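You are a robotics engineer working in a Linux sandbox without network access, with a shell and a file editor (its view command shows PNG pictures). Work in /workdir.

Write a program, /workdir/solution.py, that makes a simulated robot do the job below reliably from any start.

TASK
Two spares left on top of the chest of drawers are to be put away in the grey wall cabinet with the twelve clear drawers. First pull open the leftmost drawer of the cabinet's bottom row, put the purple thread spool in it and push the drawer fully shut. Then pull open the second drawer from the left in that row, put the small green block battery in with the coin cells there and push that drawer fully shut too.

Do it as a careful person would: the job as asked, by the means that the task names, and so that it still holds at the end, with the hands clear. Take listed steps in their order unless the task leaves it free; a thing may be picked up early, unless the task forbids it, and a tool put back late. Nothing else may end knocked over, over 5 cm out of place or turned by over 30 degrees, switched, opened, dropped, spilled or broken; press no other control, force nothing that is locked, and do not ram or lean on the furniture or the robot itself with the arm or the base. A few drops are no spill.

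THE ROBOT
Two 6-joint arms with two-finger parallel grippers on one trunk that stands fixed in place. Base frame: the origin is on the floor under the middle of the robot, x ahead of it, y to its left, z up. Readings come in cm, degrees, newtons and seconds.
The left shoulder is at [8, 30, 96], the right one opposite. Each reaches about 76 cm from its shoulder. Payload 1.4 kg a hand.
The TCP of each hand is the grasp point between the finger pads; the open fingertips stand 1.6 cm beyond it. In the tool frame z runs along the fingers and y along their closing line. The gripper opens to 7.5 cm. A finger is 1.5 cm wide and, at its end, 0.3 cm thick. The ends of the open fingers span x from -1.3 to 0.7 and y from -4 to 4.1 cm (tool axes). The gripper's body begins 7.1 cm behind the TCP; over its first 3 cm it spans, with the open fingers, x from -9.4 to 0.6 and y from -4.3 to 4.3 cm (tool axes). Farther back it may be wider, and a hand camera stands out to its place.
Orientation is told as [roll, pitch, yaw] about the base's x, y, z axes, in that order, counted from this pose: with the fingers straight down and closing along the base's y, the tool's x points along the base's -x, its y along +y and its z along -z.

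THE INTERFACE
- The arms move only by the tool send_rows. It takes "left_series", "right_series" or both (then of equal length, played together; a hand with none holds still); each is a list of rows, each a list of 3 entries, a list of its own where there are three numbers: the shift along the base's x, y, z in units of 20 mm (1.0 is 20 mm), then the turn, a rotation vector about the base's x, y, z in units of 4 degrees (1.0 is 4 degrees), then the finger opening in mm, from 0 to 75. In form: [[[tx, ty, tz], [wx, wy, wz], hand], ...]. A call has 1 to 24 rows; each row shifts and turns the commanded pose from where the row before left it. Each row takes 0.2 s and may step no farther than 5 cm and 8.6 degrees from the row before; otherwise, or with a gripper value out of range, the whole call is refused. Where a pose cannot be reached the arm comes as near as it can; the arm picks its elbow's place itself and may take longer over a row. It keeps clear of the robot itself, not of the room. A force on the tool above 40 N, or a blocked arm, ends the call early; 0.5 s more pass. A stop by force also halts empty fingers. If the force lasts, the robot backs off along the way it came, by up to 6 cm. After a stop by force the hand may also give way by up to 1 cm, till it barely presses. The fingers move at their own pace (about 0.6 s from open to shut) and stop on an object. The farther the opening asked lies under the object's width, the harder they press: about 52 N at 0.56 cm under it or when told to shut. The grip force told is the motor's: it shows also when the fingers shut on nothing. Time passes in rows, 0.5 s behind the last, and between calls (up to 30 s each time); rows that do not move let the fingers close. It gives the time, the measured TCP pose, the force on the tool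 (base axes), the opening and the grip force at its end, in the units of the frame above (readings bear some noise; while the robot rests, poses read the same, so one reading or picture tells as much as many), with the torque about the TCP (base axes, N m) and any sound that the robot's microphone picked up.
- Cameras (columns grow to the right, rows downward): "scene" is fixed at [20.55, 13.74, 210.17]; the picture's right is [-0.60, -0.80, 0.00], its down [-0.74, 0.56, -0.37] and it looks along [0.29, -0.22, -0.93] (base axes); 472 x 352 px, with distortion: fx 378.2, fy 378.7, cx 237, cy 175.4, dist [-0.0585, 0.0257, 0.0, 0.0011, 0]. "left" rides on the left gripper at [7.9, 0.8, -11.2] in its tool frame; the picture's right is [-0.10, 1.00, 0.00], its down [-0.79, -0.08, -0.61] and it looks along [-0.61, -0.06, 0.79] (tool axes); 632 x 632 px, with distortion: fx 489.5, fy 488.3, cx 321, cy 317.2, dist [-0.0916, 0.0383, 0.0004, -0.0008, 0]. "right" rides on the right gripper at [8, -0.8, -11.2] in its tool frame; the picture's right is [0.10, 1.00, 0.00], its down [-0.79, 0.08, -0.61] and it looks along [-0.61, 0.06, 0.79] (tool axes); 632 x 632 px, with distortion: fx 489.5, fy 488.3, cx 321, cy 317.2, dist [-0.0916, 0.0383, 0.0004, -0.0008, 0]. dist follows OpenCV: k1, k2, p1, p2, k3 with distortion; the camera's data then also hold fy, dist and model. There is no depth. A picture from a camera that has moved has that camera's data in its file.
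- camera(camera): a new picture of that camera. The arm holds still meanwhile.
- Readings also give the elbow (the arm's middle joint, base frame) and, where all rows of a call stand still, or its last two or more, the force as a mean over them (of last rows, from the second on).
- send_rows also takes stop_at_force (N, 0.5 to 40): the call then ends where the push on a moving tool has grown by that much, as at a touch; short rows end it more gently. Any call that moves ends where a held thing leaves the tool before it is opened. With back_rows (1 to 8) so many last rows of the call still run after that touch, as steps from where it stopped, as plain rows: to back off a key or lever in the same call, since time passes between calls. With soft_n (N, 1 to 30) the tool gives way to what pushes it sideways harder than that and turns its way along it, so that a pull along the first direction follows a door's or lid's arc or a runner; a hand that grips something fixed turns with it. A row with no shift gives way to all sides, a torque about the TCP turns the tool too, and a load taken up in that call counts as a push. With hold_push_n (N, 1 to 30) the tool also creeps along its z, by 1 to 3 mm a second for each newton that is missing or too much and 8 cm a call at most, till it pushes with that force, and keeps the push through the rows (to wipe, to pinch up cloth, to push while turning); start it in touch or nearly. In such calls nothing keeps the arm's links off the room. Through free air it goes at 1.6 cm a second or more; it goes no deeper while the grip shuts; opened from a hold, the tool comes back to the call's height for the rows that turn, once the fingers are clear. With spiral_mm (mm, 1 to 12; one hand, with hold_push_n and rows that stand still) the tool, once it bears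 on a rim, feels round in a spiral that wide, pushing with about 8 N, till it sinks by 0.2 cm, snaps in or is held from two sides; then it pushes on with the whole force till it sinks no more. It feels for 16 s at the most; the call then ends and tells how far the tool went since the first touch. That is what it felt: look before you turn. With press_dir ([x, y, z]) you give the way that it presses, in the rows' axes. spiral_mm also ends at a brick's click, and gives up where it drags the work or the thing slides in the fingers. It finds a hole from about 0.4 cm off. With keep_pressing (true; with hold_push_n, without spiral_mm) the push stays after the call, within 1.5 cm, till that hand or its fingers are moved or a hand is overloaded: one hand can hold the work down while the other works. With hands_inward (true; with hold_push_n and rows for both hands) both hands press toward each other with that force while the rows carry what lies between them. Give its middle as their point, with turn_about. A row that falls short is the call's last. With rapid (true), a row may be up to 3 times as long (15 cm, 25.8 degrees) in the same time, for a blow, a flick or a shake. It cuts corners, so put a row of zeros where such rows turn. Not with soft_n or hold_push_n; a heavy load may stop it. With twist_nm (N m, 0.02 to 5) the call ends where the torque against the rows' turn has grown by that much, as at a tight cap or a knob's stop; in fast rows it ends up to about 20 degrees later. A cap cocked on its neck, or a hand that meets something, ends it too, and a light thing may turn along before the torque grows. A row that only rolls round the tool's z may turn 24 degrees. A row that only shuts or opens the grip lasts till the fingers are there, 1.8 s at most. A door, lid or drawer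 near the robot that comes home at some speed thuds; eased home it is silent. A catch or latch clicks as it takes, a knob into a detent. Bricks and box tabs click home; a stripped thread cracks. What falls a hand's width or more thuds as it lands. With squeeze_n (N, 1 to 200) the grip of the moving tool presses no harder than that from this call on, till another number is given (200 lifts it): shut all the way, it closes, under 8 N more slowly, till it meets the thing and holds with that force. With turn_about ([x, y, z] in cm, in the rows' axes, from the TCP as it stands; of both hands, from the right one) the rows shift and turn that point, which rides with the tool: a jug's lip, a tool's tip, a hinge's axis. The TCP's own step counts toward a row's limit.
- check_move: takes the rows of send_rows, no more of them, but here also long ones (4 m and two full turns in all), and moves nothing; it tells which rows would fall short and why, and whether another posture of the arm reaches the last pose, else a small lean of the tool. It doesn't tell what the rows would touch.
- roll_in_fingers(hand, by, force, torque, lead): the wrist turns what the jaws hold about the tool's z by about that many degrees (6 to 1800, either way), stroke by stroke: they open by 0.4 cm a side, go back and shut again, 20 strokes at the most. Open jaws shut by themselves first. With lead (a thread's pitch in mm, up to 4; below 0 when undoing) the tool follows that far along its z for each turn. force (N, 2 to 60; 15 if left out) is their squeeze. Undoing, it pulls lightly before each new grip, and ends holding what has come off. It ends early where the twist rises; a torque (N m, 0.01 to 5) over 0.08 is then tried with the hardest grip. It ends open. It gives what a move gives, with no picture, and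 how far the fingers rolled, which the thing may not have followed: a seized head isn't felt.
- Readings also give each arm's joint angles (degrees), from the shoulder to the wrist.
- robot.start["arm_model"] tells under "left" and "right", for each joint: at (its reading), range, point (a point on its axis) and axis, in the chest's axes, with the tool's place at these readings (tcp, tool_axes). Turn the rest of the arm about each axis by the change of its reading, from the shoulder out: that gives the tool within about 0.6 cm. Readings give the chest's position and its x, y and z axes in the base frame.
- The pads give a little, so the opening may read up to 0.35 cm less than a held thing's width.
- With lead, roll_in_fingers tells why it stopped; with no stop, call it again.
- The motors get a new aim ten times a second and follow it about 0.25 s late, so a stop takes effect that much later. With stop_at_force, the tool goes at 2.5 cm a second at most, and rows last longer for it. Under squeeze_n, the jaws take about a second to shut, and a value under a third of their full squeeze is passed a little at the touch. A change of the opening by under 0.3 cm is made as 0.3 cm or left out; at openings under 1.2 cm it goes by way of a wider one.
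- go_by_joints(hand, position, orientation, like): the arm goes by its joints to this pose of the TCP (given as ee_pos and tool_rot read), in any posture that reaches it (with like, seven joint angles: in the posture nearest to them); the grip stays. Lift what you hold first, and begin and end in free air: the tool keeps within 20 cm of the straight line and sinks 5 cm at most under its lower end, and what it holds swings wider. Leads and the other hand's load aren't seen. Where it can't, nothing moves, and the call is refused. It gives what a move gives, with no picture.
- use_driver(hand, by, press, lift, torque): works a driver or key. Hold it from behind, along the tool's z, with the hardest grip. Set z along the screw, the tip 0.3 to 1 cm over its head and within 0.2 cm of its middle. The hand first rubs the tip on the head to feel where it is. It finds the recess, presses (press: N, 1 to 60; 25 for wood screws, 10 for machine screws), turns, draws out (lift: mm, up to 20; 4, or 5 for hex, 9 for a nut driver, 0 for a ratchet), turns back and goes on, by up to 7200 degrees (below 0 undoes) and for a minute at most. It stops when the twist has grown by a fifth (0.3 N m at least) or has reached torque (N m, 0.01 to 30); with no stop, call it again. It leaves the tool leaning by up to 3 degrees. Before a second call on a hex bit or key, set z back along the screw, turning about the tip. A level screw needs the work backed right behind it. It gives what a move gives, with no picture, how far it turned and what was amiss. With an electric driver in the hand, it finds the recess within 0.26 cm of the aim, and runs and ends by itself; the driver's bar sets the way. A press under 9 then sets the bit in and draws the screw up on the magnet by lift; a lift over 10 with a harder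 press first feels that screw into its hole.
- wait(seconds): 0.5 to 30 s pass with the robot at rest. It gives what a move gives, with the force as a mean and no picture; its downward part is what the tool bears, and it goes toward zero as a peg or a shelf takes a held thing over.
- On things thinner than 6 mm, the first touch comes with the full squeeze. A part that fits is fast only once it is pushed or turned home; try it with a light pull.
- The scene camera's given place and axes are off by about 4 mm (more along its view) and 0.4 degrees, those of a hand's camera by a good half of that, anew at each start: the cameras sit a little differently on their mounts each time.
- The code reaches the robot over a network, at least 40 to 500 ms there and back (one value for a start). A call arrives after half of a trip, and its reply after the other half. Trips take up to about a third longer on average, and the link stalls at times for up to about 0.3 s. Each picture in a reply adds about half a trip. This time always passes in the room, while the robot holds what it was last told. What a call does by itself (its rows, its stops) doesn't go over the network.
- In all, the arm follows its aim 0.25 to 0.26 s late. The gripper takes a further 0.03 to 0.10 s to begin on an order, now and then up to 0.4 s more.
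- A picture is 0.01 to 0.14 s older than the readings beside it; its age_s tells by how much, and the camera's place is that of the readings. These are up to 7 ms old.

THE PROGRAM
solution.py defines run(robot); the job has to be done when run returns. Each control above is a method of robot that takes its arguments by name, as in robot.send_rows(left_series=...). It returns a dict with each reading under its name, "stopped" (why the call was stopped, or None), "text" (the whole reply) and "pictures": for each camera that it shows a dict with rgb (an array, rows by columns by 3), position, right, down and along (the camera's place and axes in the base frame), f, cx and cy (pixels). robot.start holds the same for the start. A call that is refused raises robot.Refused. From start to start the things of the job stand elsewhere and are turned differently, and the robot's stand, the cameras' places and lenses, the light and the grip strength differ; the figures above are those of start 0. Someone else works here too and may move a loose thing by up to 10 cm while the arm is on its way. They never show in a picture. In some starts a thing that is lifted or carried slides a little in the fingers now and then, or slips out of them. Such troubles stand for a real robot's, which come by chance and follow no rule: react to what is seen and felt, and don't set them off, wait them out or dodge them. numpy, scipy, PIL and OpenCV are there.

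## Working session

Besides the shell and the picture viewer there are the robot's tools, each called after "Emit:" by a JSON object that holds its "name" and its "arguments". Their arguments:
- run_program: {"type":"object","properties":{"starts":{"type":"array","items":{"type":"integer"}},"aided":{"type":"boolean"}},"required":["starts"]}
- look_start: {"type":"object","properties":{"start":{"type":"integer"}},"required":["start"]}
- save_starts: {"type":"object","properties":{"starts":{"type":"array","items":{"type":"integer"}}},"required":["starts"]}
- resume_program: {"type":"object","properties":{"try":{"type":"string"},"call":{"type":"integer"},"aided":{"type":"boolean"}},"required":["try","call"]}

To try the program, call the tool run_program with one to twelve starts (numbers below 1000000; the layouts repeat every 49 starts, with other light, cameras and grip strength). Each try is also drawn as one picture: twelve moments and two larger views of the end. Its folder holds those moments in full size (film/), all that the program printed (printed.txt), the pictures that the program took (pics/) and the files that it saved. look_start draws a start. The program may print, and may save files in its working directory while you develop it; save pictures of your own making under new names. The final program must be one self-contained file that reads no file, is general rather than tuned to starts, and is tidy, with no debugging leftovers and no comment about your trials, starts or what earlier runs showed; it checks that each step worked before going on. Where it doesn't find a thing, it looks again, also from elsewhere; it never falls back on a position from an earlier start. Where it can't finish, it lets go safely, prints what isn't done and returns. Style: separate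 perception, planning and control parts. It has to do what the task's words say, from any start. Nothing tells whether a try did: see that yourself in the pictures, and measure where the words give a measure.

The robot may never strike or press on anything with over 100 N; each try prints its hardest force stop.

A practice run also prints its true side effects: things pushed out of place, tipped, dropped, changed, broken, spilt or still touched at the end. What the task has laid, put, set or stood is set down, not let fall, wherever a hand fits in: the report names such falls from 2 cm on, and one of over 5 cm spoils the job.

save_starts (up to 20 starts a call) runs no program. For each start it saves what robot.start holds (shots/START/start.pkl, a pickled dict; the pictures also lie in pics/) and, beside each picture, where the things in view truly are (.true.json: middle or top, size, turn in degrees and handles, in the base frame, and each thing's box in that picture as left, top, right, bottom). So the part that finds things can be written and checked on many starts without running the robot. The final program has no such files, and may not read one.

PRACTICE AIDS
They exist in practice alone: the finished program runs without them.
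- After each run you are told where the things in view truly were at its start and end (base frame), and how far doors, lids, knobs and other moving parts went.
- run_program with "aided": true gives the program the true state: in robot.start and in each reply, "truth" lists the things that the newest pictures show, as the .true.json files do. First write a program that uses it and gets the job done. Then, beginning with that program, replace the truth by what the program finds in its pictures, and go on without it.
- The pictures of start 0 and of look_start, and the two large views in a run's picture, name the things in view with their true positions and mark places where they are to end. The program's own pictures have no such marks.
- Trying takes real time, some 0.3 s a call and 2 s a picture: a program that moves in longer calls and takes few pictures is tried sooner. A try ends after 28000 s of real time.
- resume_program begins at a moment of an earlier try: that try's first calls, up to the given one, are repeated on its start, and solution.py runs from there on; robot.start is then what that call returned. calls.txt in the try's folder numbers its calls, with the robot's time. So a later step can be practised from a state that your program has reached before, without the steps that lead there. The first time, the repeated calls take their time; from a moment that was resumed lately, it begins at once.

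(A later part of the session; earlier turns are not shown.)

```bash
cd /workdir && cat src/c_items.py
```

```text
# ======================================================================================
# Perception: the two spares
# A spare's frame lies in the middle of its body, with z along its length.
# ======================================================================================

TOP_HEIGHT = 86.0


def hues(rgb):
    """How much greener than red, and how much bluer than green, colours are."""
    logs = np.log(np.asarray(rgb, np.float32) + 5.0)
    return logs[..., 1] - logs[..., 0], logs[..., 2] - logs[..., 1]


def lying(heading, roll=0.0):
    return turn([0, 0, heading]) @ turn([0, 90, 0]) @ turn([0, 0, roll])


class Spool:
    name = "thread spool"
    half = np.array([1.4, 1.4, 2.15])
    thread, chamfer, flange = (1.25, 1.38), (1.05, 1.53), (1.4, 1.82)  # circles: radius, height
    round = True
    levels = (0.12, 0.3)
    like_surroundings = 0.0

    @staticmethod
    def tint(rgb):
        green, blue = hues(rgb)
        return np.minimum(blue, 0.1 - 1.5 * green)

    @staticmethod
    def postures():
        return [np.eye(3)] + [lying(heading) for heading in range(0, 180, 30)]

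    def outline(self, eye):
        """Points and directions of the purple part's outline as seen from `eye`."""
        facing, distance = np.arctan2(eye[1], eye[0]), max(np.hypot(*eye[:2]), 1.5)
        radius, length = self.thread
        hidden = abs(eye[2]) / distance * np.sqrt(self.flange[0] ** 2 - radius ** 2)
        span = np.linspace(0.1 - length, np.clip(self.flange[1] - hidden, 0, length) - 0.1, 12)
        points, directions = [], []
        for sign in (-1, 1):
            angle = facing + sign * np.arccos(radius / distance)
            for z in span * np.copysign(1, eye[2]):
                points.append([radius * np.cos(angle), radius * np.sin(angle), z])
                directions.append(UP)
            slope = lambda circle: (circle[1] - sign * eye[2]) / (distance - circle[0])
            end = min(max(self.thread, self.chamfer, key=slope), self.flange, key=slope)
            for angle in facing + np.arcsin(np.linspace(-0.9, 0.9, 10) / end[0]):
                points.append([end[0] * np.cos(angle), end[0] * np.sin(angle), sign * end[1]])
                directions.append([-np.sin(angle), np.cos(angle), 0])
        return np.array(points), np.array(directions), np.zeros(len(points))


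class Battery:
    name = "block battery"
    half = np.array([1.3, 0.875, 2.25])
    edge_radius = 0.15
    round = False
    levels = (0.05, 0.15, 0.3, 0.45)
    like_surroundings = 0.35

    @staticmethod
    def tint(rgb):
        green, blue = hues(rgb)
        return np.minimum(green + 0.05, -2 * blue)

    @staticmethod
    def postures():
        return ([turn([0, 0, yaw]) for yaw in range(0, 180, 30)]
                + [lying(heading, roll) for heading in range(0, 180, 30) for roll in (0, 90)])

    def outline(self, eye):
        """Points and directions of the body's edges as seen from `eye`, and how much each counts
        without the colour: a face that is seen at a glancing angle mirrors the room."""
        core = self.half - self.edge_radius
        points, directions, plain = [], [], []
        for axis in range(3):
            a, b = (axis + 1) % 3, (axis + 2) % 3
            for sign_a, sign_b in ((-1, -1), (-1, 1), (1, -1), (1, 1)):
                corner, direction = np.zeros(3), np.eye(3)[axis]
                corner[[a, b]] = core[[a, b]] * [sign_a, sign_b]
                facing = unit(eye - corner)[[a, b]] * [sign_a, sign_b]
                corner[[a, b]] += self.edge_radius * unit(np.abs(facing[::-1]) + 1e-6) * [sign_a, sign_b]
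                density = 3 if facing.min() > 0.35 else 6 * ramp(facing.max(), 0.05, 0.4)
                count = int(density * self.half[axis])
                for share in (np.arange(count) + 0.5) / max(count, 1):
                    points.append(corner + 0.9 * (2 * share - 1) * core[axis] * direction)
                    directions.append(direction)
                    plain.append(0.7 if facing.min() > 0.35 or facing.max() < 0.45 else 0.0)
        return np.array(points), np.array(directions), np.array(plain)


def outline_peaks(view, shape, T, reach):
    """The edges of the spare's colour near its outline, with their offsets (cm) and worth."""
    points, directions, plain = shape.outline(apply(inverse(T), view.pose[:3, 3]))
    edges = Edges(view, points, directions, T, reach)
    inside, outside = np.maximum(shape.tint(edges.inner), shape.tint(edges.deep)), shape.tint(edges.outer)
    distinct = np.maximum(ramp(inside - outside, 0.03, 0.25), shape.like_surroundings)
    weights = np.maximum(ramp(inside, -0.02, 0.15) * distinct, plain[:, None]) * edges.shown
    index, steps = strongest_peaks(np.arange(len(edges.offsets)), edges.step, 5, 8)
    places, weights = edges.offsets[index], np.take_along_axis(weights, index, 1)
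    close = np.abs(places[:, :, None] - places[:, None]) < 0.25
    rival = np.max((steps * weights)[:, None] * close, axis=2)
    return edges, places, saturate(steps, 0.07) * weights * ramp(steps * weights / (rival + 1e-6), 0.1, 0.6)


class SpareFit:
    """A spare's pose in one picture, from a guess and the slack (degrees, cm) that it has."""

    def __init__(self, view, shape, guess, slack, reach=0.9):
        T = guess
        for near in (reach, reach / 2, 0.25, 0.2):
            edges, places, worth = outline_peaks(view, shape, T, near)
            J, in_view, fine = edges.J, edges.in_view, max(0.035, 0.8 / edges.scale)
            starts = np.zeros((1, len(J)))
            if near == reach:
                across = [0.5 * reach * (a * view.pose[:3, 0] + b * view.pose[:3, 1])
                          for a in (-1, 0, 1) for b in (-1, 0, 1)]
                starts = np.array(across) @ J[:, 3:].T
            change, _, votes = fit_to_peaks(places, worth, J, starts, change_between(guess, T), slack,
                                            np.geomspace(max(near / 2.5, fine), fine, 6))
            best = votes.sum(1).argmax()
            T = nudged(T, np.clip(change[best], -25, 25))
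        self.pose = T
        self.seen = in_view.mean()
        self.score = votes[best][in_view].sum() / max(in_view.sum(), 0.6 * len(in_view))


def half_extent(shape, R, direction):
    """How far a spare with these axes reaches from its middle along a direction."""
    local = np.abs(direction @ R)
    return shape.half[2] * local[2] + shape.half[0] * np.hypot(*local[:2]) if shape.round else shape.half @ local


def coloured_patches(view, shape, height):
    """The middles and hulls (pixels) of patches that have the spare's colour and, at this
    height, about its size."""
    tint = shape.tint(cv2.GaussianBlur(view.soft, (0, 0), 1.2))
    patches = []
    for level in shape.levels:
        mask = cv2.morphologyEx(((tint > level) & view.free).astype(np.uint8), cv2.MORPH_OPEN, np.ones((3, 3)))
        for contour in cv2.findContours(mask, cv2.RETR_EXTERNAL, cv2.CHAIN_APPROX_NONE)[0]:
            hull = cv2.convexHull(contour).astype(np.float32)
            middle = (hull.min(axis=(0, 1)) + hull.max(axis=(0, 1))) / 2
            if view.rays(middle)[2] > -0.05:
                continue
            scale = view.focal[0] / apply(inverse(view.pose), view.on_level(middle, height))[2]
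            known = any(np.linalg.norm(middle - other) < 0.5 * scale for other, _ in patches)
            if 1.5 < cv2.contourArea(hull) / scale ** 2 < 28 and not known:
                patches.append((middle, hull))
    return patches


def overlap(view, shape, T, hull):
    """The share that a patch and the spare's outline have in common."""
    points = shape.outline(apply(inverse(T), view.pose[:3, 3]))[0]
    outline = cv2.convexHull(view.project(apply(T, points)).astype(np.float32))
    common = cv2.intersectConvexConvex(outline, hull)[0]
    return common / (cv2.contourArea(outline) + cv2.contourArea(hull) - common)


def find_spares(view, shape, allowed):
    """Fits of a spare that stands or lies on the top, each with its merit."""
    for middle, hull in coloured_patches(view, shape, TOP_HEIGHT + 2):
        for R in shape.postures() if allowed(view.pose[:3, 3], view.on_level(middle, TOP_HEIGHT + 2)) else []:
            guess = pose(view.on_level(middle, TOP_HEIGHT + half_extent(shape, R, UP)), R)
            fit = SpareFit(view, shape, guess, [1, 1, 25, 3, 3, 0.5])
            floating = (fit.pose - guess)[2, 3]
            yield fit.score * fit.seen + overlap(view, shape, fit.pose, hull) - 0.05 * floating ** 2, fit.pose


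def find_spare(views, shape, allowed):
    """The spare's pose from the picture that shows it best, or None."""
    finds = [find for view in views for find in find_spares(view, shape, allowed)]
    merit, T = max(finds, key=lambda find: find[0], default=(0.0, None))
    return T if merit > 1.15 else None


def front_colours(view, drawer):
    """How each square millimetre of a drawer's clear front differs from the rest, in hue and brightness."""
    y, z = np.meshgrid(np.arange(-3.8, 3.8, 0.1), np.arange(1.0, 5.0, 0.1))
    pixels = view.project(apply(drawer, np.stack([np.zeros_like(y), y, z], -1)))
    soft = cv2.GaussianBlur(view.soft, (0, 0), 2.5)
    layers = [view.sample(layer, pixels) for layer in (*hues(soft), 0.3 * np.log(soft.mean(axis=2) + 5))]
    return np.array([layer - np.median(layer) for layer in layers])


def has_arrived(before, after):
    """Whether something of a spare's size has appeared behind a drawer's front."""
    low, high = ndimage.minimum_filter(before, (1, 7, 7)), ndimage.maximum_filter(before, (1, 7, 7))
    return np.sum(np.maximum(after - high, low - after).max(axis=0) > 0.035) > 90


# ======================================================================================
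# Perception: the things that stand near the spares and have to be left alone
# ======================================================================================

def ring(radius, height):
    angles = np.radians(np.arange(0, 360, 45))
    return np.column_stack([radius * np.cos(angles), radius * np.sin(angles), np.full(8, height)])


class BatteryBox:
    hull = np.array([[x, y, z] for x in (-7.0, 7.0) for y in (-5.5, 5.5) for z in (0.0, 8.0)])
    yaws = (0, 45, 90, 135)
    half, radius = np.array([7.0, 5.5, 4.0]), 0.0

    @staticmethod
    def likeness(rgb):
        green, blue = hues(rgb)
        return ramp(green, -0.15, 0.08) * ramp(-blue, 0.08, 0.25)


class SprayBottle:
    hull = np.vstack([ring(3.3, 0.0), ring(3.3, 8.0), ring(1.2, 15.0)])
    yaws = (0,)
    half, radius = np.array([0.0, 0.0, 9.5]), 4.5

    @staticmethod
    def likeness(rgb):
        green, blue = hues(rgb)
        return ramp(-green, 0.1, 0.3) * ramp(-blue, 0.5, 0.8)


def find_bystander(views, kind, middle):
    """The pose of the foot, near `middle`, at which a thing's outline best covers its colour."""
    shrink = 4
    maps = []
    for view in views:
        area = (shrink * np.linalg.norm(view.pose[:3, 3] - middle) / view.focal[0]) ** 2
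        worth = (2 * kind.likeness(view.soft) - 1) * ramp(view.soft.max(axis=2), 8, 30) * view.free
        maps.append(area * cv2.resize(worth, None, fx=1 / shrink, fy=1 / shrink, interpolation=cv2.INTER_AREA))
    placed = lambda guess: pose(middle + [guess[0], guess[1], 0], turn([0, 0, guess[2]]))

    def cover(guess):
        total, corners = 0.0, apply(placed(guess), kind.hull)
        for view, worth in zip(views, maps):
            pixels = (view.project(corners) + 0.5) / shrink - 0.5
            inside = np.zeros(worth.shape, np.uint8)
            cv2.fillConvexPoly(inside, cv2.convexHull(np.rint(16 * pixels).astype(np.int32)), 1, shift=4)
            total += worth[inside > 0].sum()
        return total

    def climb(guess):
        for step in (2.0, 2.0, 1.0, 1.0, 1.0, 0.5, 0.5, 0.25):
            moves = [(x, y, yaw) for x in (0, -1, 1) for y in (0, -1, 1) for yaw in (0, -6, 6)[:len(kind.yaws)]]
            guess = max((guess + step * np.array(move) for move in moves), key=cover)
        return guess

    x, y, _ = max(((x, y, 90) for x in range(-16, 17, 4) for y in range(-36, 37, 4)), key=cover)
    best = max((climb(np.array([x, y, yaw], float)) for yaw in kind.yaws), key=cover)
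    return placed(best) if cover(best) > 30 else None
```

```bash
cd /workdir && cat src/d_planning.py
```

```text
# ======================================================================================
# Planning: what is known of the room, and free ways through it
# A drawer's frame is the cabinet's, moved to the drawer's middle line and out with it.
# ======================================================================================

TOP_FRONT, TOP_LEFT, TOP_RIGHT = -29.0, 20.0, -60.0
TRAVEL = 12.5
TAB = np.array([-0.8, 0.0, 5.33])
INNER_FACE, INNER_HALF_WIDTH, FLOOR, RIM = 0.35, 4.15, 0.93, 9.1

FINGER_CORNER = np.array([0.8, 0.0, 1.35])
FINGER_END = np.array([0.5, 0.0, 1.6])
CAMERA = np.array([8.0, 0.8, -11.2])
FINGER_BALLS = np.array([[0.35, 0.15, 1.0, 0.55], [-0.1, 0.25, 0.0, 0.9], [-0.2, 0.5, -1.6, 1.0],
                         [-1.7, 0.4, -1.6, 0.9], [-0.5, 1.0, -3.6, 1.3], [-3.0, 1.0, -3.8, 1.4],
                         [-0.6, 1.3, -5.8, 1.5], [-4.0, 1.3, -5.8, 1.6]])
HAND_BALLS = np.array([[x, y, -8.5, 1.9] for x in (-1.0, -4.4, -7.8) for y in (-4.0, 0.0, 4.0)]
                      + [[-4.4, 0, z, 3.2] for z in (-11.5, -15.0, -18.0)]
                      + [[8.1, y, -11.8, 1.6] for y in (-0.8, 0.8)] + [[x, 0, -12.5, 1.4] for x in (1, 4.5)])


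class Solid:
    """A box with rounded edges."""

    def __init__(self, T, half, radius=0.0):
        self.into, self.half, self.radius = inverse(T), np.asarray(half, float), radius

    @staticmethod
    def spanning(T, low, high):
        return Solid(T @ pose(np.add(low, high) / 2), np.subtract(high, low) / 2)

    @staticmethod
    def standing(kind, foot):
        return Solid(foot @ pose([0, 0, kind.half[2]]), kind.half, kind.radius)

    def distance(self, points):
        beyond = np.abs(apply(self.into, points)) - self.half
        return np.linalg.norm(np.maximum(beyond, 0), axis=-1) + np.minimum(beyond.max(-1), 0) - self.radius


class Layout:
    """Where the cabinet, its drawers, the spares and the things beside them are."""

    def __init__(self, calibration):
        self.calibration = calibration
        self.travel = [0.0] * COLUMNS
        self.bystanders, self.spares = {}, {}

    @property
    def cabinet(self):
        return self.calibration.cabinet

    def on_top(self, x, y):
        """The point of the top under a place that is given in the cabinet's frame."""
        return np.append(apply(self.cabinet, [x, y, 0.0])[:2], TOP_HEIGHT)

    def may_show_spare(self, eye, place):
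        """Whether a place lies on the top, and is neither in the box nor hidden by it."""
        x, y, _ = apply(inverse(self.cabinet), place)
        box = self.bystanders.get(BatteryBox)
        hidden = box is not None and Solid.standing(BatteryBox, box).distance(np.linspace(place, eye, 80)).min() < -0.2
        return TOP_FRONT - 3 < x < 4.5 and TOP_RIGHT - 3 < y < TOP_LEFT + 3 and not hidden

    def drawer(self, column):
        return self.cabinet @ pose([-self.travel[column], -(column + 0.5) * CELL_WIDTH, 0.0])

    def furniture(self, wanted=None):
        """The cabinet, the wall, the open drawers and the room under the cabinet, which counts as
        taken except as far as the wanted spare is in it."""
        if not self.calibration.known:
            return []
        width, height = COLUMNS * CELL_WIDTH, ROWS * CELL_HEIGHT
        free = (inverse(self.cabinet) @ self.spares[wanted])[0, 3] + 2.2 if wanted in self.spares else -np.inf
        return ([Solid.spanning(self.cabinet, [-1.7, -width - 0.6, -0.3], [16, 0.6, height + 0.6]),
                 Solid.spanning(self.cabinet, [max(-2.3, free), -width, -40], [16, 0, -5]),
                 Solid.spanning(self.cabinet, [15, -150, -100], [50, 150, 100])]
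                + [Solid.spanning(self.drawer(column), [-1.7, -4.5, 0.2], [15, 4.5, RIM])
                   for column in range(COLUMNS) if self.travel[column] > 0])

    def loose_things(self, without=None):
        return ([Solid.standing(kind, foot) for kind, foot in self.bystanders.items()]
                + [Solid(T, shape.half - 0.5, 0.5) for shape, T in self.spares.items() if shape is not without])


def parked_tool(kinematics):
    return pose([27, 32 * kinematics.side, 110], aim(40))


def body_balls(kinematics, angles, gap, load=None):
    """Balls (x, y, z, radius) that cover an arm, its hand and a load (its pose in the tool's frame)."""
    tool, joints, axes = kinematics.forward(angles)
    finger = FINGER_BALLS + [0, gap / 2, 0, 0]
    balls = [finger, finger * [1, -1, 1, 1], HAND_BALLS]
    if load is not None:
        balls.append(np.column_stack([apply(load, [[0, 0, -0.9], [0, 0, 0.9]]), [1.6, 1.6]]))
    balls = np.vstack(balls)
    wrist = apply(tool, kinematics.wrist)
    motor = axes[4] * np.sign(axes[4] @ np.cross(wrist - joints[3], np.cross(UP, wrist - joints[1])))
    links = np.vstack([np.linspace(joints[1], joints[2], 7)[2:], np.linspace(joints[2], joints[3], 7)[1:],
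                       (joints[3] + wrist) / 2, np.linspace(wrist, wrist + 7.0 * motor, 3)])
    return np.vstack([np.column_stack([apply(tool, balls[:, :3]), balls[:, 3]]),
                      np.column_stack([links, np.full(len(links), 3.8)])])


class FreeRoom:
    """Judges and plans an arm's moves, in true joint angles, while the other arm is parked."""

    WANTED, LEAST = 3.0, 0.3

    def __init__(self, kinematics, other, solids, gap, load=None):
        self.kin, self.solids, self.gap, self.load = kinematics, solids, gap, load
        self.other = body_balls(other, other.solve(parked_tool(other)), 7.5)

    def clearances(self, postures, gap=None):
        """The least room round the arm in each posture. Room over the top counts double."""
        balls = np.array([body_balls(self.kin, angles, gap or self.gap, self.load) for angles in postures])
        middles, radii = balls[..., :3], balls[..., 3]
        to_other = np.linalg.norm(middles[:, :, None] - self.other[:, :3], axis=-1) - self.other[:, 3] - 2.0
        distances = np.min([solid.distance(middles) for solid in self.solids] + [to_other.min(-1)], axis=0)
        return np.minimum(distances - radii, 2 * (middles[..., 2] - radii - TOP_HEIGHT + 0.6)).min(axis=1)

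    def clearance_at(self, tools, gap=None):
        """The least room round the arm at these poses; minus infinity if one is out of reach."""
        postures = [self.kin.solve(tool, 1.0, 4.0) for tool in tools]
        return -np.inf if any(angles is None for angles in postures) else self.clearances(postures, gap).min()

    def sight(self, tools, point):
        """The least room round the lines from the hand's camera, at these poses, to a point."""
        eyes = np.array([apply(tool, CAMERA * [1, self.kin.side, 1]) for tool in tools])
        return min(solid.distance(np.linspace(eyes, point, 24)).min() for solid in self.solids)

    def leg(self, a, b, least):
        """The cost of going straight by the joints; infinite with less room than `least`."""
        length = np.linalg.norm((b - a) * [0.8, 0.8, 0.7, 0.4, 0.3, 0.15])
        clearances = self.clearances(np.linspace(a, b, int(length / 2.0) + 2))
        tightness = np.mean(np.maximum(self.WANTED - clearances, 0) ** 2)
        return length * (1 + 6 * tightness) if clearances.min() > least else np.inf

    def waypoints(self, a, b):
        """Postures above and behind both ends, and in the open room in front of the robot."""
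        ends = [self.kin.forward(angles)[0] for angles in (a, b)]
        outward = lambda T: turn([0, 0, self.kin.bearing(T[:3, 3])])[:, 0]
        tools = [shifted(T, up * UP - back * outward(T))
                 for T in ends for back in (0, 6, 12) for up in (0, 6, 12) if back or up]
        y = 0.4 * (ends[0][1, 3] + ends[1][1, 3]) + 0.2 * self.kin.foot[1]
        tools += [pose([x, y, z], aim(dip, self.kin.bearing([x, y, z])))
                  for x in (28, 35, 42) for z in (102, 110, 118) for dip in (15, 45)]
        return [angles for angles in map(self.kin.solve, tools) if angles is not None]

    def route(self, a, b):
        """The corners of the best way from one posture to another, or None."""
        at_ends = self.clearances([a, b]).min()
        if self.leg(a, b, min(self.WANTED, at_ends) - 0.1) < np.inf:
            return [b]
        least = min(self.LEAST, at_ends - 0.1)
        stops = self.waypoints(a, b)
        first = np.array([self.leg(a, stop, least) for stop in stops])
        last = np.array([self.leg(stop, b, least) for stop in stops])
        options = [(self.leg(a, b, least), [b])]
        options += [(cost + 3, [stop, b]) for cost, stop in zip(first + last, stops)]
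        options += [(first[i] + self.leg(stops[i], stops[j], least) + last[j] + 6, [stops[i], stops[j], b])
                    for i in np.argsort(first)[:5] for j in np.argsort(last)[:5]]
        cost, corners = min(options, key=lambda option: option[0])
        return corners if cost < np.inf else None


def overlooks(kinematics, place, round_number):
    """Tool poses from which the hand's camera sees a place on the top closely, the best first.
    Each round begins from another side."""
    headings = kinematics.bearing(place) + np.roll([0, -25, 25], round_number)
    return [pose([*place[:2], TOP_HEIGHT + up] - back * turn([0, 0, heading])[:, 0], aim(58, heading))
            for back, up in ((10, 15), (15, 16), (20, 20)) for heading in headings]


# ======================================================================================
# Planning: grasps
# ======================================================================================

def heading_of(direction):
    return np.degrees(np.arctan2(direction[1], direction[0]))


def stands(T):
    return abs(T[2, 2]) > 0.8


def resting(shape, T):
    """The same pose at the height at which the spare rests on the top."""
    return pose([*T[:2, 3], TOP_HEIGHT + half_extent(shape, T[:3, :3], UP)], T[:3, :3])


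class Grasp:
    """A grip with the fingers' ends on one end of a spare, so that it hangs far below them."""

    DEPTH, PLAY, STAND_OFF = 1.0, 2.4, 7.0

    def __init__(self, shape, T, dip, heading):
        self.shape, self.dip, self.heading = shape, dip, heading
        self.axes = aim(dip, heading)
        self.width = 2 * half_extent(shape, T[:3, :3], self.axes[:, 1])

    def tool(self, T, back=0.0):
        """The tool's pose for the spare at T, or so far back along the fingers."""
        ahead = turn([0, 0, self.heading])[:, 0]
        height = half_extent(self.shape, T[:3, :3], UP)
        up = height - self.DEPTH if stands(T) else max(0.55 - height, -0.8)
        along = self.shape.half[2] - 1.05 if abs(ahead @ T[:3, 2]) > 0.7 else 0.9 - 0.018 * self.dip
        return pose(T[:3, 3] + up * UP + along * ahead - self.axes @ (FINGER_CORNER + [0, 0, back]), self.axes)

    def lifted(self, T):
        return shifted(self.tool(T), 3.0 * UP)

    def resembles(self, other):
        return abs(wrap(self.heading - other.heading)) < 15 and abs(self.dip - other.dip) < 15

    def cost(self, room, T):
        """Grows with a lack of room round the arm, a hindered view and a bend of the wrist."""
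        tools = [self.tool(T, back) for back in (0.0, 2.0, 4.5, self.STAND_OFF)]
        clearance = room.clearance_at(tools + [self.lifted(T)], self.width + self.PLAY)
        if clearance < -0.3:
            return np.inf
        hindrance = max(1.2 - room.sight(tools, T[:3, 3]), 0)
        bend = wrap(self.heading - room.kin.bearing(T[:3, 3]))
        return 1.5 * max(2.5 - clearance, 0) ** 2 + 1.2 * hindrance ** 2 + (bend / 45) ** 2


def grasp_options(kinematics, shape, T, for_drawer=False):
    """The grasps to choose from, or only those that suit the drawer best."""
    if not stands(T):
        headings = heading_of(T[:3, 2]) + np.arange(0, 360, 180 if for_drawer else 90)
        dips = (60,) if for_drawer else (44, 52, 60, 70, 80, 90)
    else:
        sides = np.arange(-60, 61, 10) if shape.round else np.arange(0, 360, 90)
        headings = sides + (kinematics.bearing(T[:3, 3]) if shape.round else heading_of(T[:3, 0]))
        dips = (25,) if for_drawer else (25, 30, 36, 44, 54, 66, 80)
    return [Grasp(shape, T, dip, heading) for heading in headings for dip in dips]


class Pick:
    """The best grasp of one arm, and whether the spare goes straight to its drawer or by way of
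    a better place on the top. Grasps like those that have failed cost more."""

    def __init__(self, room, errand, T, drawer, failed, detour_cost):
        T = resting(errand.shape, T)
        self.cost, self.grasp, self.direct = np.inf, None, False
        release_costs = {}
        for grasp in grasp_options(room.kin, errand.shape, T):
            cost = grasp.cost(room, T) + 0.7 * sum(map(grasp.resembles, failed))
            if cost >= self.cost:
                continue
            kind = grasp.dip, round(grasp.width)
            if kind not in release_costs:
                held = inverse(grasp.tool(T)) @ T
                release_costs[kind] = Release(room.kin, drawer, errand, held, grasp.width).cost
            later = min(release_costs[kind], detour_cost)
            if cost + later < self.cost:
                self.cost, self.grasp, self.direct = cost + later, grasp, later < detour_cost


def away_from_edges(layout, room, tool):
    """The pose that has a lifted spare well in from the top's edges, as far as there is room."""
    x, y, _ = apply(inverse(layout.cabinet), tool[:3, 3])
    shift = layout.on_top(max(x, TOP_FRONT + 9), min(y, TOP_LEFT - 9)) - layout.on_top(x, y)
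    for farther in line_of_poses(tool, shifted(tool, shift), 1.0, 1.0):
        if room.clearance_at([farther]) < 2.0:
            break
        tool = farther
    return tool


def resting_place(layout, room, next_room, grasp, T):
    """A free spot for a spare that was taken at T, where the next arm gets a good grasp on it.

    Gives the spare's pose there and the grasp that goes with it, or None."""
    shape, T, things = grasp.shape, resting(grasp.shape, T), layout.loose_things(grasp.shape)
    best, best_cost = None, np.inf
    for spot in (layout.on_top(x, y) for x in (-19, -15, -23) for y in range(-16, 13, 4)):
        elbow_room = min([thing.distance(spot) for thing in things] + [9.0])
        for heading in room.kin.bearing(spot) + np.arange(-75, 76, 25) if elbow_room > 3.5 else []:
            moved = pose([*spot[:2], T[2, 3]], turn([0, 0, heading - grasp.heading]) @ T[:3, :3])
            there = Grasp(shape, moved, grasp.dip, heading)
            cost = there.cost(room, moved) - 0.3 * elbow_room
            if cost < best_cost:
                options = grasp_options(next_room.kin, shape, moved, for_drawer=True)
                cost += min(option.cost(next_room, moved) for option in options)
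            if cost < best_cost:
                best, best_cost = (moved, there), cost
    return best


# ======================================================================================
# Planning: the way into a drawer
# ======================================================================================

def surface_points(shape):
    if shape.round:
        return np.vstack([ring(shape.half[0], z) for z in (-shape.half[2], shape.half[2])])
    return np.array([[x, y, z] for x in (-1, 1) for y in (-1, 1) for z in (-1, 1)]) * shape.half


class Release:
    """Where to let a held spare go in an open drawer: as low and as upright as the arm's reach
    and the drawer's rim allow."""

    OPENING, WALL_ROOM, MOST_FALL = 0.9, 0.55, 4.5

    def __init__(self, kinematics, drawer, errand, held, width):
        self.kin, self.drawer, self.held, self.behind = kinematics, drawer, held, errand.behind
        self.points = apply(held, surface_points(errand.shape))
        z = np.arange(FINGER_CORNER[2], -14, -0.2)
        outer = np.interp(-z, -FINGER_EDGES[0, :, 2], FINGER_EDGES[0, :, 1]) + (width + self.OPENING) / 2
        self.underside = np.vstack([np.column_stack([np.full(len(z), FINGER_CORNER[0]), side * outer, z])
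                                    for side in (-1, 1)])
        self.cost = np.inf
        for heading in np.linspace(0, kinematics.bearing(drawer[:3, 3]), 5):
            for dip in np.arange(4.0, 36.0):
                tool, fall = self.lowest(aim(dip, heading))
                tilt = np.degrees(np.arccos(min(abs((tool @ held)[2, 2]), 1.0)))
                cost = fall + errand.tilt_cost * min(tilt, 30)
                if cost < self.cost and fall < self.MOST_FALL and self.reaches(tool):
                    self.cost, self.fall, self.tool, self.dip, self.heading = cost, fall, tool, dip, heading

    def reaches(self, tool):
        return self.kin.solve(self.drawer @ tool, 0.45, 2.0) is not None

    def lowest(self, axes):
        """The tool's lowest pose in the drawer's frame with these axes, and the spare's fall from there."""
        points = self.points @ axes.T
        middle = points.mean(0)
        x = INNER_FACE + max(self.behind - middle[0], self.WALL_ROOM - points[:, 0].min())
        underside = self.underside @ axes.T + [x, -middle[1], 0]
        over_rim = (underside[:, 0] < INNER_FACE) | (np.abs(underside[:, 1]) > INNER_HALF_WIDTH - 0.2)
        z = max(RIM - underside[over_rim, 2].min(), FLOOR - points[:, 2].min())
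        return pose([x, -middle[1], z], axes), z + points[:, 2].min() - FLOOR

    def with_foot_at(self, height):
        """The steepest pose in reach that has the spare over its place, with its foot at this height."""
        spot = apply(self.tool, self.held[:3, 3])
        for dip in np.arange(self.dip, -15, -1.0):
            axes = aim(dip, self.heading)
            xy = (spot - axes @ self.held[:3, 3])[:2]
            tool = pose([*xy, height - (self.points @ axes[2]).min()], axes)
            if self.reaches(tool):
                break
        return tool

    def before_drawer(self, tool):
        ahead = turn([0, 0, self.heading])[:, 0]
        return shifted(tool, -(tool[0, 3] + 7.0) / ahead[0] * ahead)

    def way_in(self):
        """Tool poses from in front of the drawer, over its rim and down to the release."""
        down = [self.with_foot_at(height) for height in np.linspace(RIM + 1.2, FLOOR + self.fall, 7)[:-1]]
        return [self.drawer @ tool for tool in [self.before_drawer(down[0]), *down, self.tool]]

    def way_out(self):
        """Tool poses that take the empty fingers up over the rim and back."""
        raised = shifted(self.tool, 0.8 * UP)
        back = np.clip((RIM + 2.3 - raised[2, 3]) / np.sin(np.radians(self.dip)), 0.5, raised[0, 3] + 2.0)
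        over_rim = raised @ pose([0, 0, -back])
        return [self.drawer @ tool for tool in (raised, over_rim, self.before_drawer(over_rim))]
```

```bash
cd /workdir && cat src/e_control.py; cat dev/tail.py
```

```text
# ======================================================================================
# Control: one arm
# ======================================================================================

class Failure(Exception):
    """A step that cannot be done."""


class Trouble(Failure):
    """A step that did not work, and may be tried again."""


class Arm:
    """Moves one arm. The motors' readings ("told") differ from the true pose of the tool by
    an offset in each joint and a small rest; both are learnt from pictures of the cabinet."""

    DEAD_BAND = np.array([0.3, 0.42, 0.48, 0.5, 0.38, 0.38])
    BENDING = np.array([0.0, -0.5, 1.0, -0.5, 0.0, 0.0])

    def __init__(self, robot, name, calibration):
        self.robot, self.name, self.calibration = robot, name, calibration
        start = robot.start
        chest = pose(start["chest position"], np.array(start["chest axes"]).T)
        self.kin = Kinematics(start["arm_model"][name], chest)
        self.rest, self.mount_error = np.eye(4), np.eye(4)
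        self.note(start)
        self.goal, self.aim, self.bias = self.angles, self.angles, np.zeros(6)
        self.opening, self.clicked = 7.5, False

    def note(self, reply):
        read = lambda key: np.array(reply[self.name + "_" + key], float)
        axes = Rotation.from_euler("xyz", read("tool_rot"), degrees=True).as_matrix() @ FINGERS_DOWN
        self.told = pose(read("ee_pos"), axes)
        self.force, self.gap = read("ft_force"), float(read("finger_gap"))
        exact = self.kin.solve(self.told, 0.3, -5)
        self.angles = read("joint angles")[Kinematics.MOVING] if exact is None else exact

    @property
    def offsets(self):
        return self.calibration.offsets(self.name)

    @property
    def tool(self):
        """The best estimate of the tool's true pose."""
        return self.kin.forward(self.posture)[0] @ self.rest

    @property
    def posture(self):
        return self.angles + self.offsets

    def angles_for(self, tool):
        """The readings at which the tool truly has this pose. At the end of the arm's reach
        the fingers are raised as little as it takes."""
        across = turn([0, 0, self.kin.bearing(tool[:3, 3])]) @ [0, -1, 0]
        for rise in np.arange(0, 12, 0.5):
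            angles = self.kin.solve(nudged(tool, np.append(rise * across, np.zeros(3))) @ inverse(self.rest), 0.2, -3)
            if angles is not None:
                return angles - self.offsets
        raise Trouble(f"a pose is out of the {self.name} arm's reach")

    def play(self, aims, hold=0):
        """Leads the motors' aim through joint angles, one a row, then holds it for some rows."""
        aims = [self.aim] + [np.clip(aim, self.kin.range[:, 0] + 1, self.kin.range[:, 1] - 1) for aim in aims]
        poses = [self.kin.forward(aim)[0] for aim in aims]
        changes = [change_between(a, b) for a, b in zip(poses, poses[1:])] + [np.zeros(6)] * hold
        rows = [[(change[3:] / 2).tolist(), (change[:3] / 4).tolist(), 10 * self.opening] for change in changes]
        for first in range(0, len(rows), 24):
            self.send(rows[first:first + 24])
            self.aim = aims[min(first + 24, len(aims) - 1)]

    def send(self, rows):
        try:
            reply = self.robot.send_rows(**{self.name + "_series": rows})
        except self.robot.Refused as refusal:
            self.goal = self.angles
            raise Trouble(f"a move of the {self.name} arm was refused ({refusal})") from None
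        self.note(reply)
        self.clicked = self.clicked or "click" in str(reply.get("heard"))
        if reply["stopped"]:
            self.goal = self.aim = self.angles
            raise Trouble(f"the {self.name} arm was stopped ({reply['stopped']})")

    def swing(self, corners, step=3.0):
        """Goes by the joints through readings, `step` cm a row, easing in and out. The aim
        runs ahead of each moving joint by as much as its friction holds it back."""
        corners = [self.goal] + list(corners)
        fine = np.vstack([np.linspace(a, b, int(2 + np.abs(b - a).max()), endpoint=False)
                          for a, b in zip(corners, corners[1:])] + [corners[-1]])
        poses = [self.kin.forward(q)[0] for q in fine]
        cost = [max(d / step, a / min(7.0, 4 * step)) for d, a in map(apart, poses, poses[1:])]
        along = np.concatenate([[0], np.cumsum(cost)])
        speeds = np.ones(int(np.ceil(along[-1])) + 2)
        speeds[[0, -1]] = 0.5
        marks = np.cumsum(speeds) / speeds.sum() * along[-1]
        lead, aims = self.aim - self.goal, []
        for angles in np.column_stack([np.interp(marks, along, joint) for joint in fine.T]):
            pull = np.clip((angles - self.goal) / self.DEAD_BAND * 2, -1, 1)
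            lead = lead + np.abs(pull) * (self.bias + np.sign(pull) * self.DEAD_BAND - lead)
            aims.append(angles + lead)
            self.goal = angles
        self.play(aims)

    def line(self, *tools, step=1.5):
        """Takes the tool on straight lines through poses."""
        path = [T for a, b in zip((self.tool,) + tools, tools) for T in line_of_poses(a, b, 1.0, 4.0)]
        self.swing([self.angles_for(T) for T in path], step)

    def learn_bias(self):
        """After a move through free air: what the joints lack beyond their friction."""
        self.bias = self.bias + 0.4 * np.clip(self.goal - self.angles, -1.5, 1.5)

    def present_bias(self):
        """The bias in this posture. When the arm is nearly straight, a millimetre of reach is
        some degrees of its bend, so the elbow's trail beyond its friction counts as bias too."""
        trail = self.aim - self.angles - self.bias
        excess = trail - np.clip(trail, -self.DEAD_BAND, self.DEAD_BAND)
        return self.bias + self.BENDING * excess[2] * ramp(self.angles[2], 55, 40)

    def settle(self, tool, tolerance=0.1, tries=4):
        """Works off what the soft joints lack of a pose."""
        self.goal, bias = self.angles_for(tool), self.present_bias()
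        for _ in range(tries):
            distance, angle = apart(self.tool, tool)
            if distance < tolerance and angle < 0.8:
                break
            lack = self.goal - self.angles
            way = np.sign(lack)
            lead = way * np.maximum(way * (self.aim - self.angles), way * bias + 0.8 * self.DEAD_BAND)
            aim = np.where(np.abs(lack) > 0.08, self.goal + np.clip(lead, bias - 3, bias + 3), self.aim)
            self.play(np.linspace(self.aim, aim, 4)[1:])

    def grip(self, opening, rows=4):
        self.opening = opening
        self.play([], rows)

    def placed(self, view):
        """Gives a picture of this hand the best estimate of its camera's pose."""
        view.mount = inverse(self.mount_error) @ view.told_mount
        view.tool = self.kin.forward(view.angles + self.offsets)[0] @ self.rest
        view.pose = view.tool @ view.mount
        view.free = gripper_mask(view, view.tool, view.gap)
        return view

    def look(self, picture=None):
        view = View(picture or self.robot.camera(camera=self.name)["pictures"][self.name])
        view.told_mount, view.angles, view.gap = inverse(self.told) @ view.told, self.angles, self.gap
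        return self.placed(view)


# ======================================================================================
# Control: both arms in the room
# ======================================================================================

class Body:
    """The two arms. One works at a time, and the other is parked meanwhile."""

    def __init__(self, robot):
        self.robot = robot
        self.calibration = Calibration()
        self.layout = Layout(self.calibration)
        self.arms = [Arm(robot, name, self.calibration) for name in ("left", "right")]
        self.busy = None

    def nearest_first(self, place):
        return sorted(self.arms, key=lambda arm: abs(place[1] - arm.kin.foot[1]))

    def room(self, arm, without=None, load=None):
        other = self.arms[arm is self.arms[0]]
        return FreeRoom(arm.kin, other.kin, self.layout.furniture(without) + self.layout.loose_things(without),
                        max(arm.gap, arm.opening), load)

    def travel(self, arm, tool, step=3.0, without=None, load=None):
        """Takes an arm to a pose by a free way."""
        if self.busy is not arm:
            self.park()
        self.busy, arm.rest = arm, np.eye(4)
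        corners = self.room(arm, without, load).route(arm.posture, arm.angles_for(tool) + arm.offsets)
        if corners is None:
            raise Trouble(f"the {arm.name} arm has no free way")
        arm.swing([corner - arm.offsets for corner in corners], step)
        arm.learn_bias()

    def park(self):
        """Takes the arm that has been at work out of the way."""
        if self.busy is not None:
            self.travel(self.busy, parked_tool(self.busy.kin))
            self.busy = None

    def rise(self, arm):
        """Up from the low start pose. A wrist that may be under the cabinet tilts out from there first."""
        place = arm.tool[:3, 3]
        first = 0.2 if place[0] > 44 else 2.5
        arm.line(pose(place + [1.25, 0, first], aim(76)), pose(place + [1.7, 0, first + 0.6], aim(69)), step=0.7)
        arm.line(pose(place + [1, 0, 8], aim(60)), pose(place + [-3, 0, 15], aim(52)), step=1.8)
        arm.learn_bias()

    def sight_cabinet(self, arm, slack=1.0):
        """Corrects the arm's idea of where it is from a picture of the cabinet's front."""
        view = arm.look()
        fit = CabinetFit(view, inverse(self.layout.cabinet) @ view.pose, 1.5 * slack, 0.7 * slack, 1 + slack)
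        if fit.sound():
            self.calibration.update(arm.name, arm.kin, view, fit)
            seen = self.layout.cabinet @ fit.camera @ inverse(view.mount)
            arm.rest = inverse(arm.kin.forward(arm.posture)[0]) @ seen
        return fit.sound()


def persist(step, tries=3):
    """Runs a step, and again if it meets with trouble."""
    for _ in range(tries - 1):
        try:
            return step()
        except Trouble:
            pass
    return step()


# ---- development logging ----
import pickle, time, sys
np.set_printoptions(precision=2, suppress=True, linewidth=220)
LOG = dict(views=[], moves=[], truth=[], peeks=[])
_look, _play, _run, _gained = Arm.look, Arm.play, run, has_arrived
def _caller():
    f = sys._getframe(2); names = []
    while f and len(names) < 4: names.append(f.f_code.co_name); f = f.f_back
    return '<'.join(names)
def _pack(v): return {k: (cv2.imencode('.png', x)[1] if k == 'rgb' else x) for k, x in v.__dict__.items() if k not in ('soft', 'log_grey', 'free')}
def look(self, picture=None):
    v = _look(self, picture); v.tag, v.name = _caller(), self.name
    v.cabinet = self.calibration.cabinet; v.offsets = self.offsets.copy(); v.call = SPY.n
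    LOG['views'].append(v); v.move = len(LOG['moves']); return v
def play(self, aims, hold=0):
    before = self.angles; stop = None
    try: _play(self, aims, hold)
    except Trouble as t: stop = str(t); raise
    finally: LOG['moves'].append(dict(name=self.name, tag=_caller(), aims=np.array(aims), before=before, angles=self.angles, force=self.force, gap=self.gap, stop=stop, tool=self.tool, call=SPY.n))
def has_arrived(before, after):
    r = _gained(before, after)
    low, high = ndimage.minimum_filter(before, (1, 7, 7)), ndimage.maximum_filter(before, (1, 7, 7))
    n = np.sum(np.maximum(after - high, low - after).max(axis=0) > 0.035)
    print('  arrived' if n > 180 else '!! arrived', n)
    return r
Arm.look, Arm.play = look, play
class Spy:
    def __init__(s, r): s.r = r; s.start = r.start; s.Refused = r.Refused; s.truth = {}; s.n = 0; s.t = 0; s.see(r.start); s.out = open('detail.txt', 'w')
    def see(s, reply):
        for t in reply.get('truth') or []: s.truth[t['name']] = t
    def __getattr__(s, k):
        def call(**a):
            reply = getattr(s.r, k)(**a); s.n += 1; s.see(reply); s.t = reply.get('t', s.t); s.text = reply['text']
            if k == 'camera' and a['camera'] != 'scene': LOG['truth'].append((s.n, len(LOG['views']), reply.get('truth')))
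            extra = [l for l in reply['text'].split('\n') if not l.startswith(('left_', 'right_', 'chest', 't:', 'left joints', 'right joints', 'stops so far', 'heard: click'))]
            if k == 'send_rows' and extra: print('!! call', s.n, extra)
            return reply
        return call
_print = print
def print(*a):
    _print(SPY.n, *a, file=SPY.out, flush=True)
    if str(a[0]).startswith(('!!', '  trouble', 'calls', 'Not')): _print(*a)
def run(robot):
    global SPY
    SPY = Spy(robot); LOG['start'] = {k: v for k, v in robot.start.items()}
    t0 = time.process_time()
    try: _run(SPY)
    finally:
        print('calls', SPY.n, 'robot time', SPY.t, 'cpu', round(time.process_time() - t0, 1))
        LOG['views'] = [_pack(v) for v in LOG['views']]
        pickle.dump(LOG, open('log.pkl', 'wb'))
```

```bash
cd /workdir && cp -r src old/src_v5b && awk 'length > 110 {print FILENAME": "FNR": "length": "$0}' src/*.py; awk 'length > 100' src/*.py | wc -l; python -m pyflakes --version 2>&1 | head -1
```

```text
src/b_cabinet.py: 154: 111:             pieces.append([0, y, edge * thick + CELL_HEIGHT * k, 0, 1, 0, 0, 0, 1, OUTER_BAR if edge else BAR])
src/b_cabinet.py: 240: 119:     best_of = lambda cameras: max((CabinetFit(view, camera, 3, 3, 4) for camera in cameras), key=lambda fit: fit.score)
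src/b_cabinet.py: 241: 121:     best = best_of(shifted(view.pose, [-x, -y, -z]) for x in (58, 66) for y in range(-8, 27, 6) for z in (107, 113, 119))
src/b_cabinet.py: 242: 118:     best = best_of(shifted(best.camera, [0, j * CELL_WIDTH, k * CELL_HEIGHT]) for j in (0, -1, 1) for k in (0, -1, 1))
src/c_items.py: 136: 113:     return shape.half[2] * local[2] + shape.half[0] * np.hypot(*local[:2]) if shape.round else shape.half @ local
src/c_items.py: 145: 111:         mask = cv2.morphologyEx(((tint > level) & view.free).astype(np.uint8), cv2.MORPH_OPEN, np.ones((3, 3)))
src/c_items.py: 236: 111:         maps.append(area * cv2.resize(worth, None, fx=1 / shrink, fy=1 / shrink, interpolation=cv2.INTER_AREA))
src/c_items.py: 250: 112:             moves = [(x, y, yaw) for x in (0, -1, 1) for y in (0, -1, 1) for yaw in (0, -6, 6)[:len(kind.yaws)]]
src/d_planning.py: 63: 119:         hidden = box is not None and Solid.standing(BatteryBox, box).distance(np.linspace(place, eye, 80)).min() < -0.2
src/d_planning.py: 84: 112:                 + [Solid(T, shape.half - 0.5, 0.5) for shape, T in self.spares.items() if shape is not without])
src/d_planning.py: 210: 111:         return pose(T[:3, 3] + up * UP + along * ahead - self.axes @ (FINGER_CORNER + [0, 0, back]), self.axes)
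src/e_control.py: 58: 118:             angles = self.kin.solve(nudged(tool, np.append(rise * across, np.zeros(3))) @ inverse(self.rest), 0.2, -3)
src/e_control.py: 68: 112:         rows = [[(change[3:] / 2).tolist(), (change[:3] / 4).tolist(), 10 * self.opening] for change in changes]
src/e_control.py: 171: 111:         return FreeRoom(arm.kin, other.kin, self.layout.furniture(without) + self.layout.loose_things(without),
src/e_control.py: 195: 113:         arm.line(pose(place + [1.25, 0, first], aim(76)), pose(place + [1.7, 0, first + 0.6], aim(69)), step=0.7)
src/f_task.py: 18: 112:         persist(lambda: self.body.travel(arm, pose(np.multiply(place, [1, side, 1]), aim(dip, heading * side))))
src/f_task.py: 49: 122:             tool = pose([25, self.layout.on_top(-16, -6 + aside * arm.kin.side)[1], 110], aim(62, heading * arm.kin.side))
src/f_task.py: 94: 111:             return shape in self.layout.spares and self.overlook(shape, self.layout.spares[shape][:3, 3], arms)
src/f_task.py: 261: 151:         print("grasp", arm.name, grasp.dip, round(wrap(grasp.heading)), stands(T), *[f'{p.cost:.1f}{"" if p.direct else "*"}' for p in picks.values()])
src/f_task.py: 318: 146:         print("  hold", self.arm.gap, round(fit.score, 2), (inverse(tool) @ fit.pose)[:3, 3], change_between(self.held, inverse(tool) @ fit.pose))
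84
python3.13: No module named pyflakes
```

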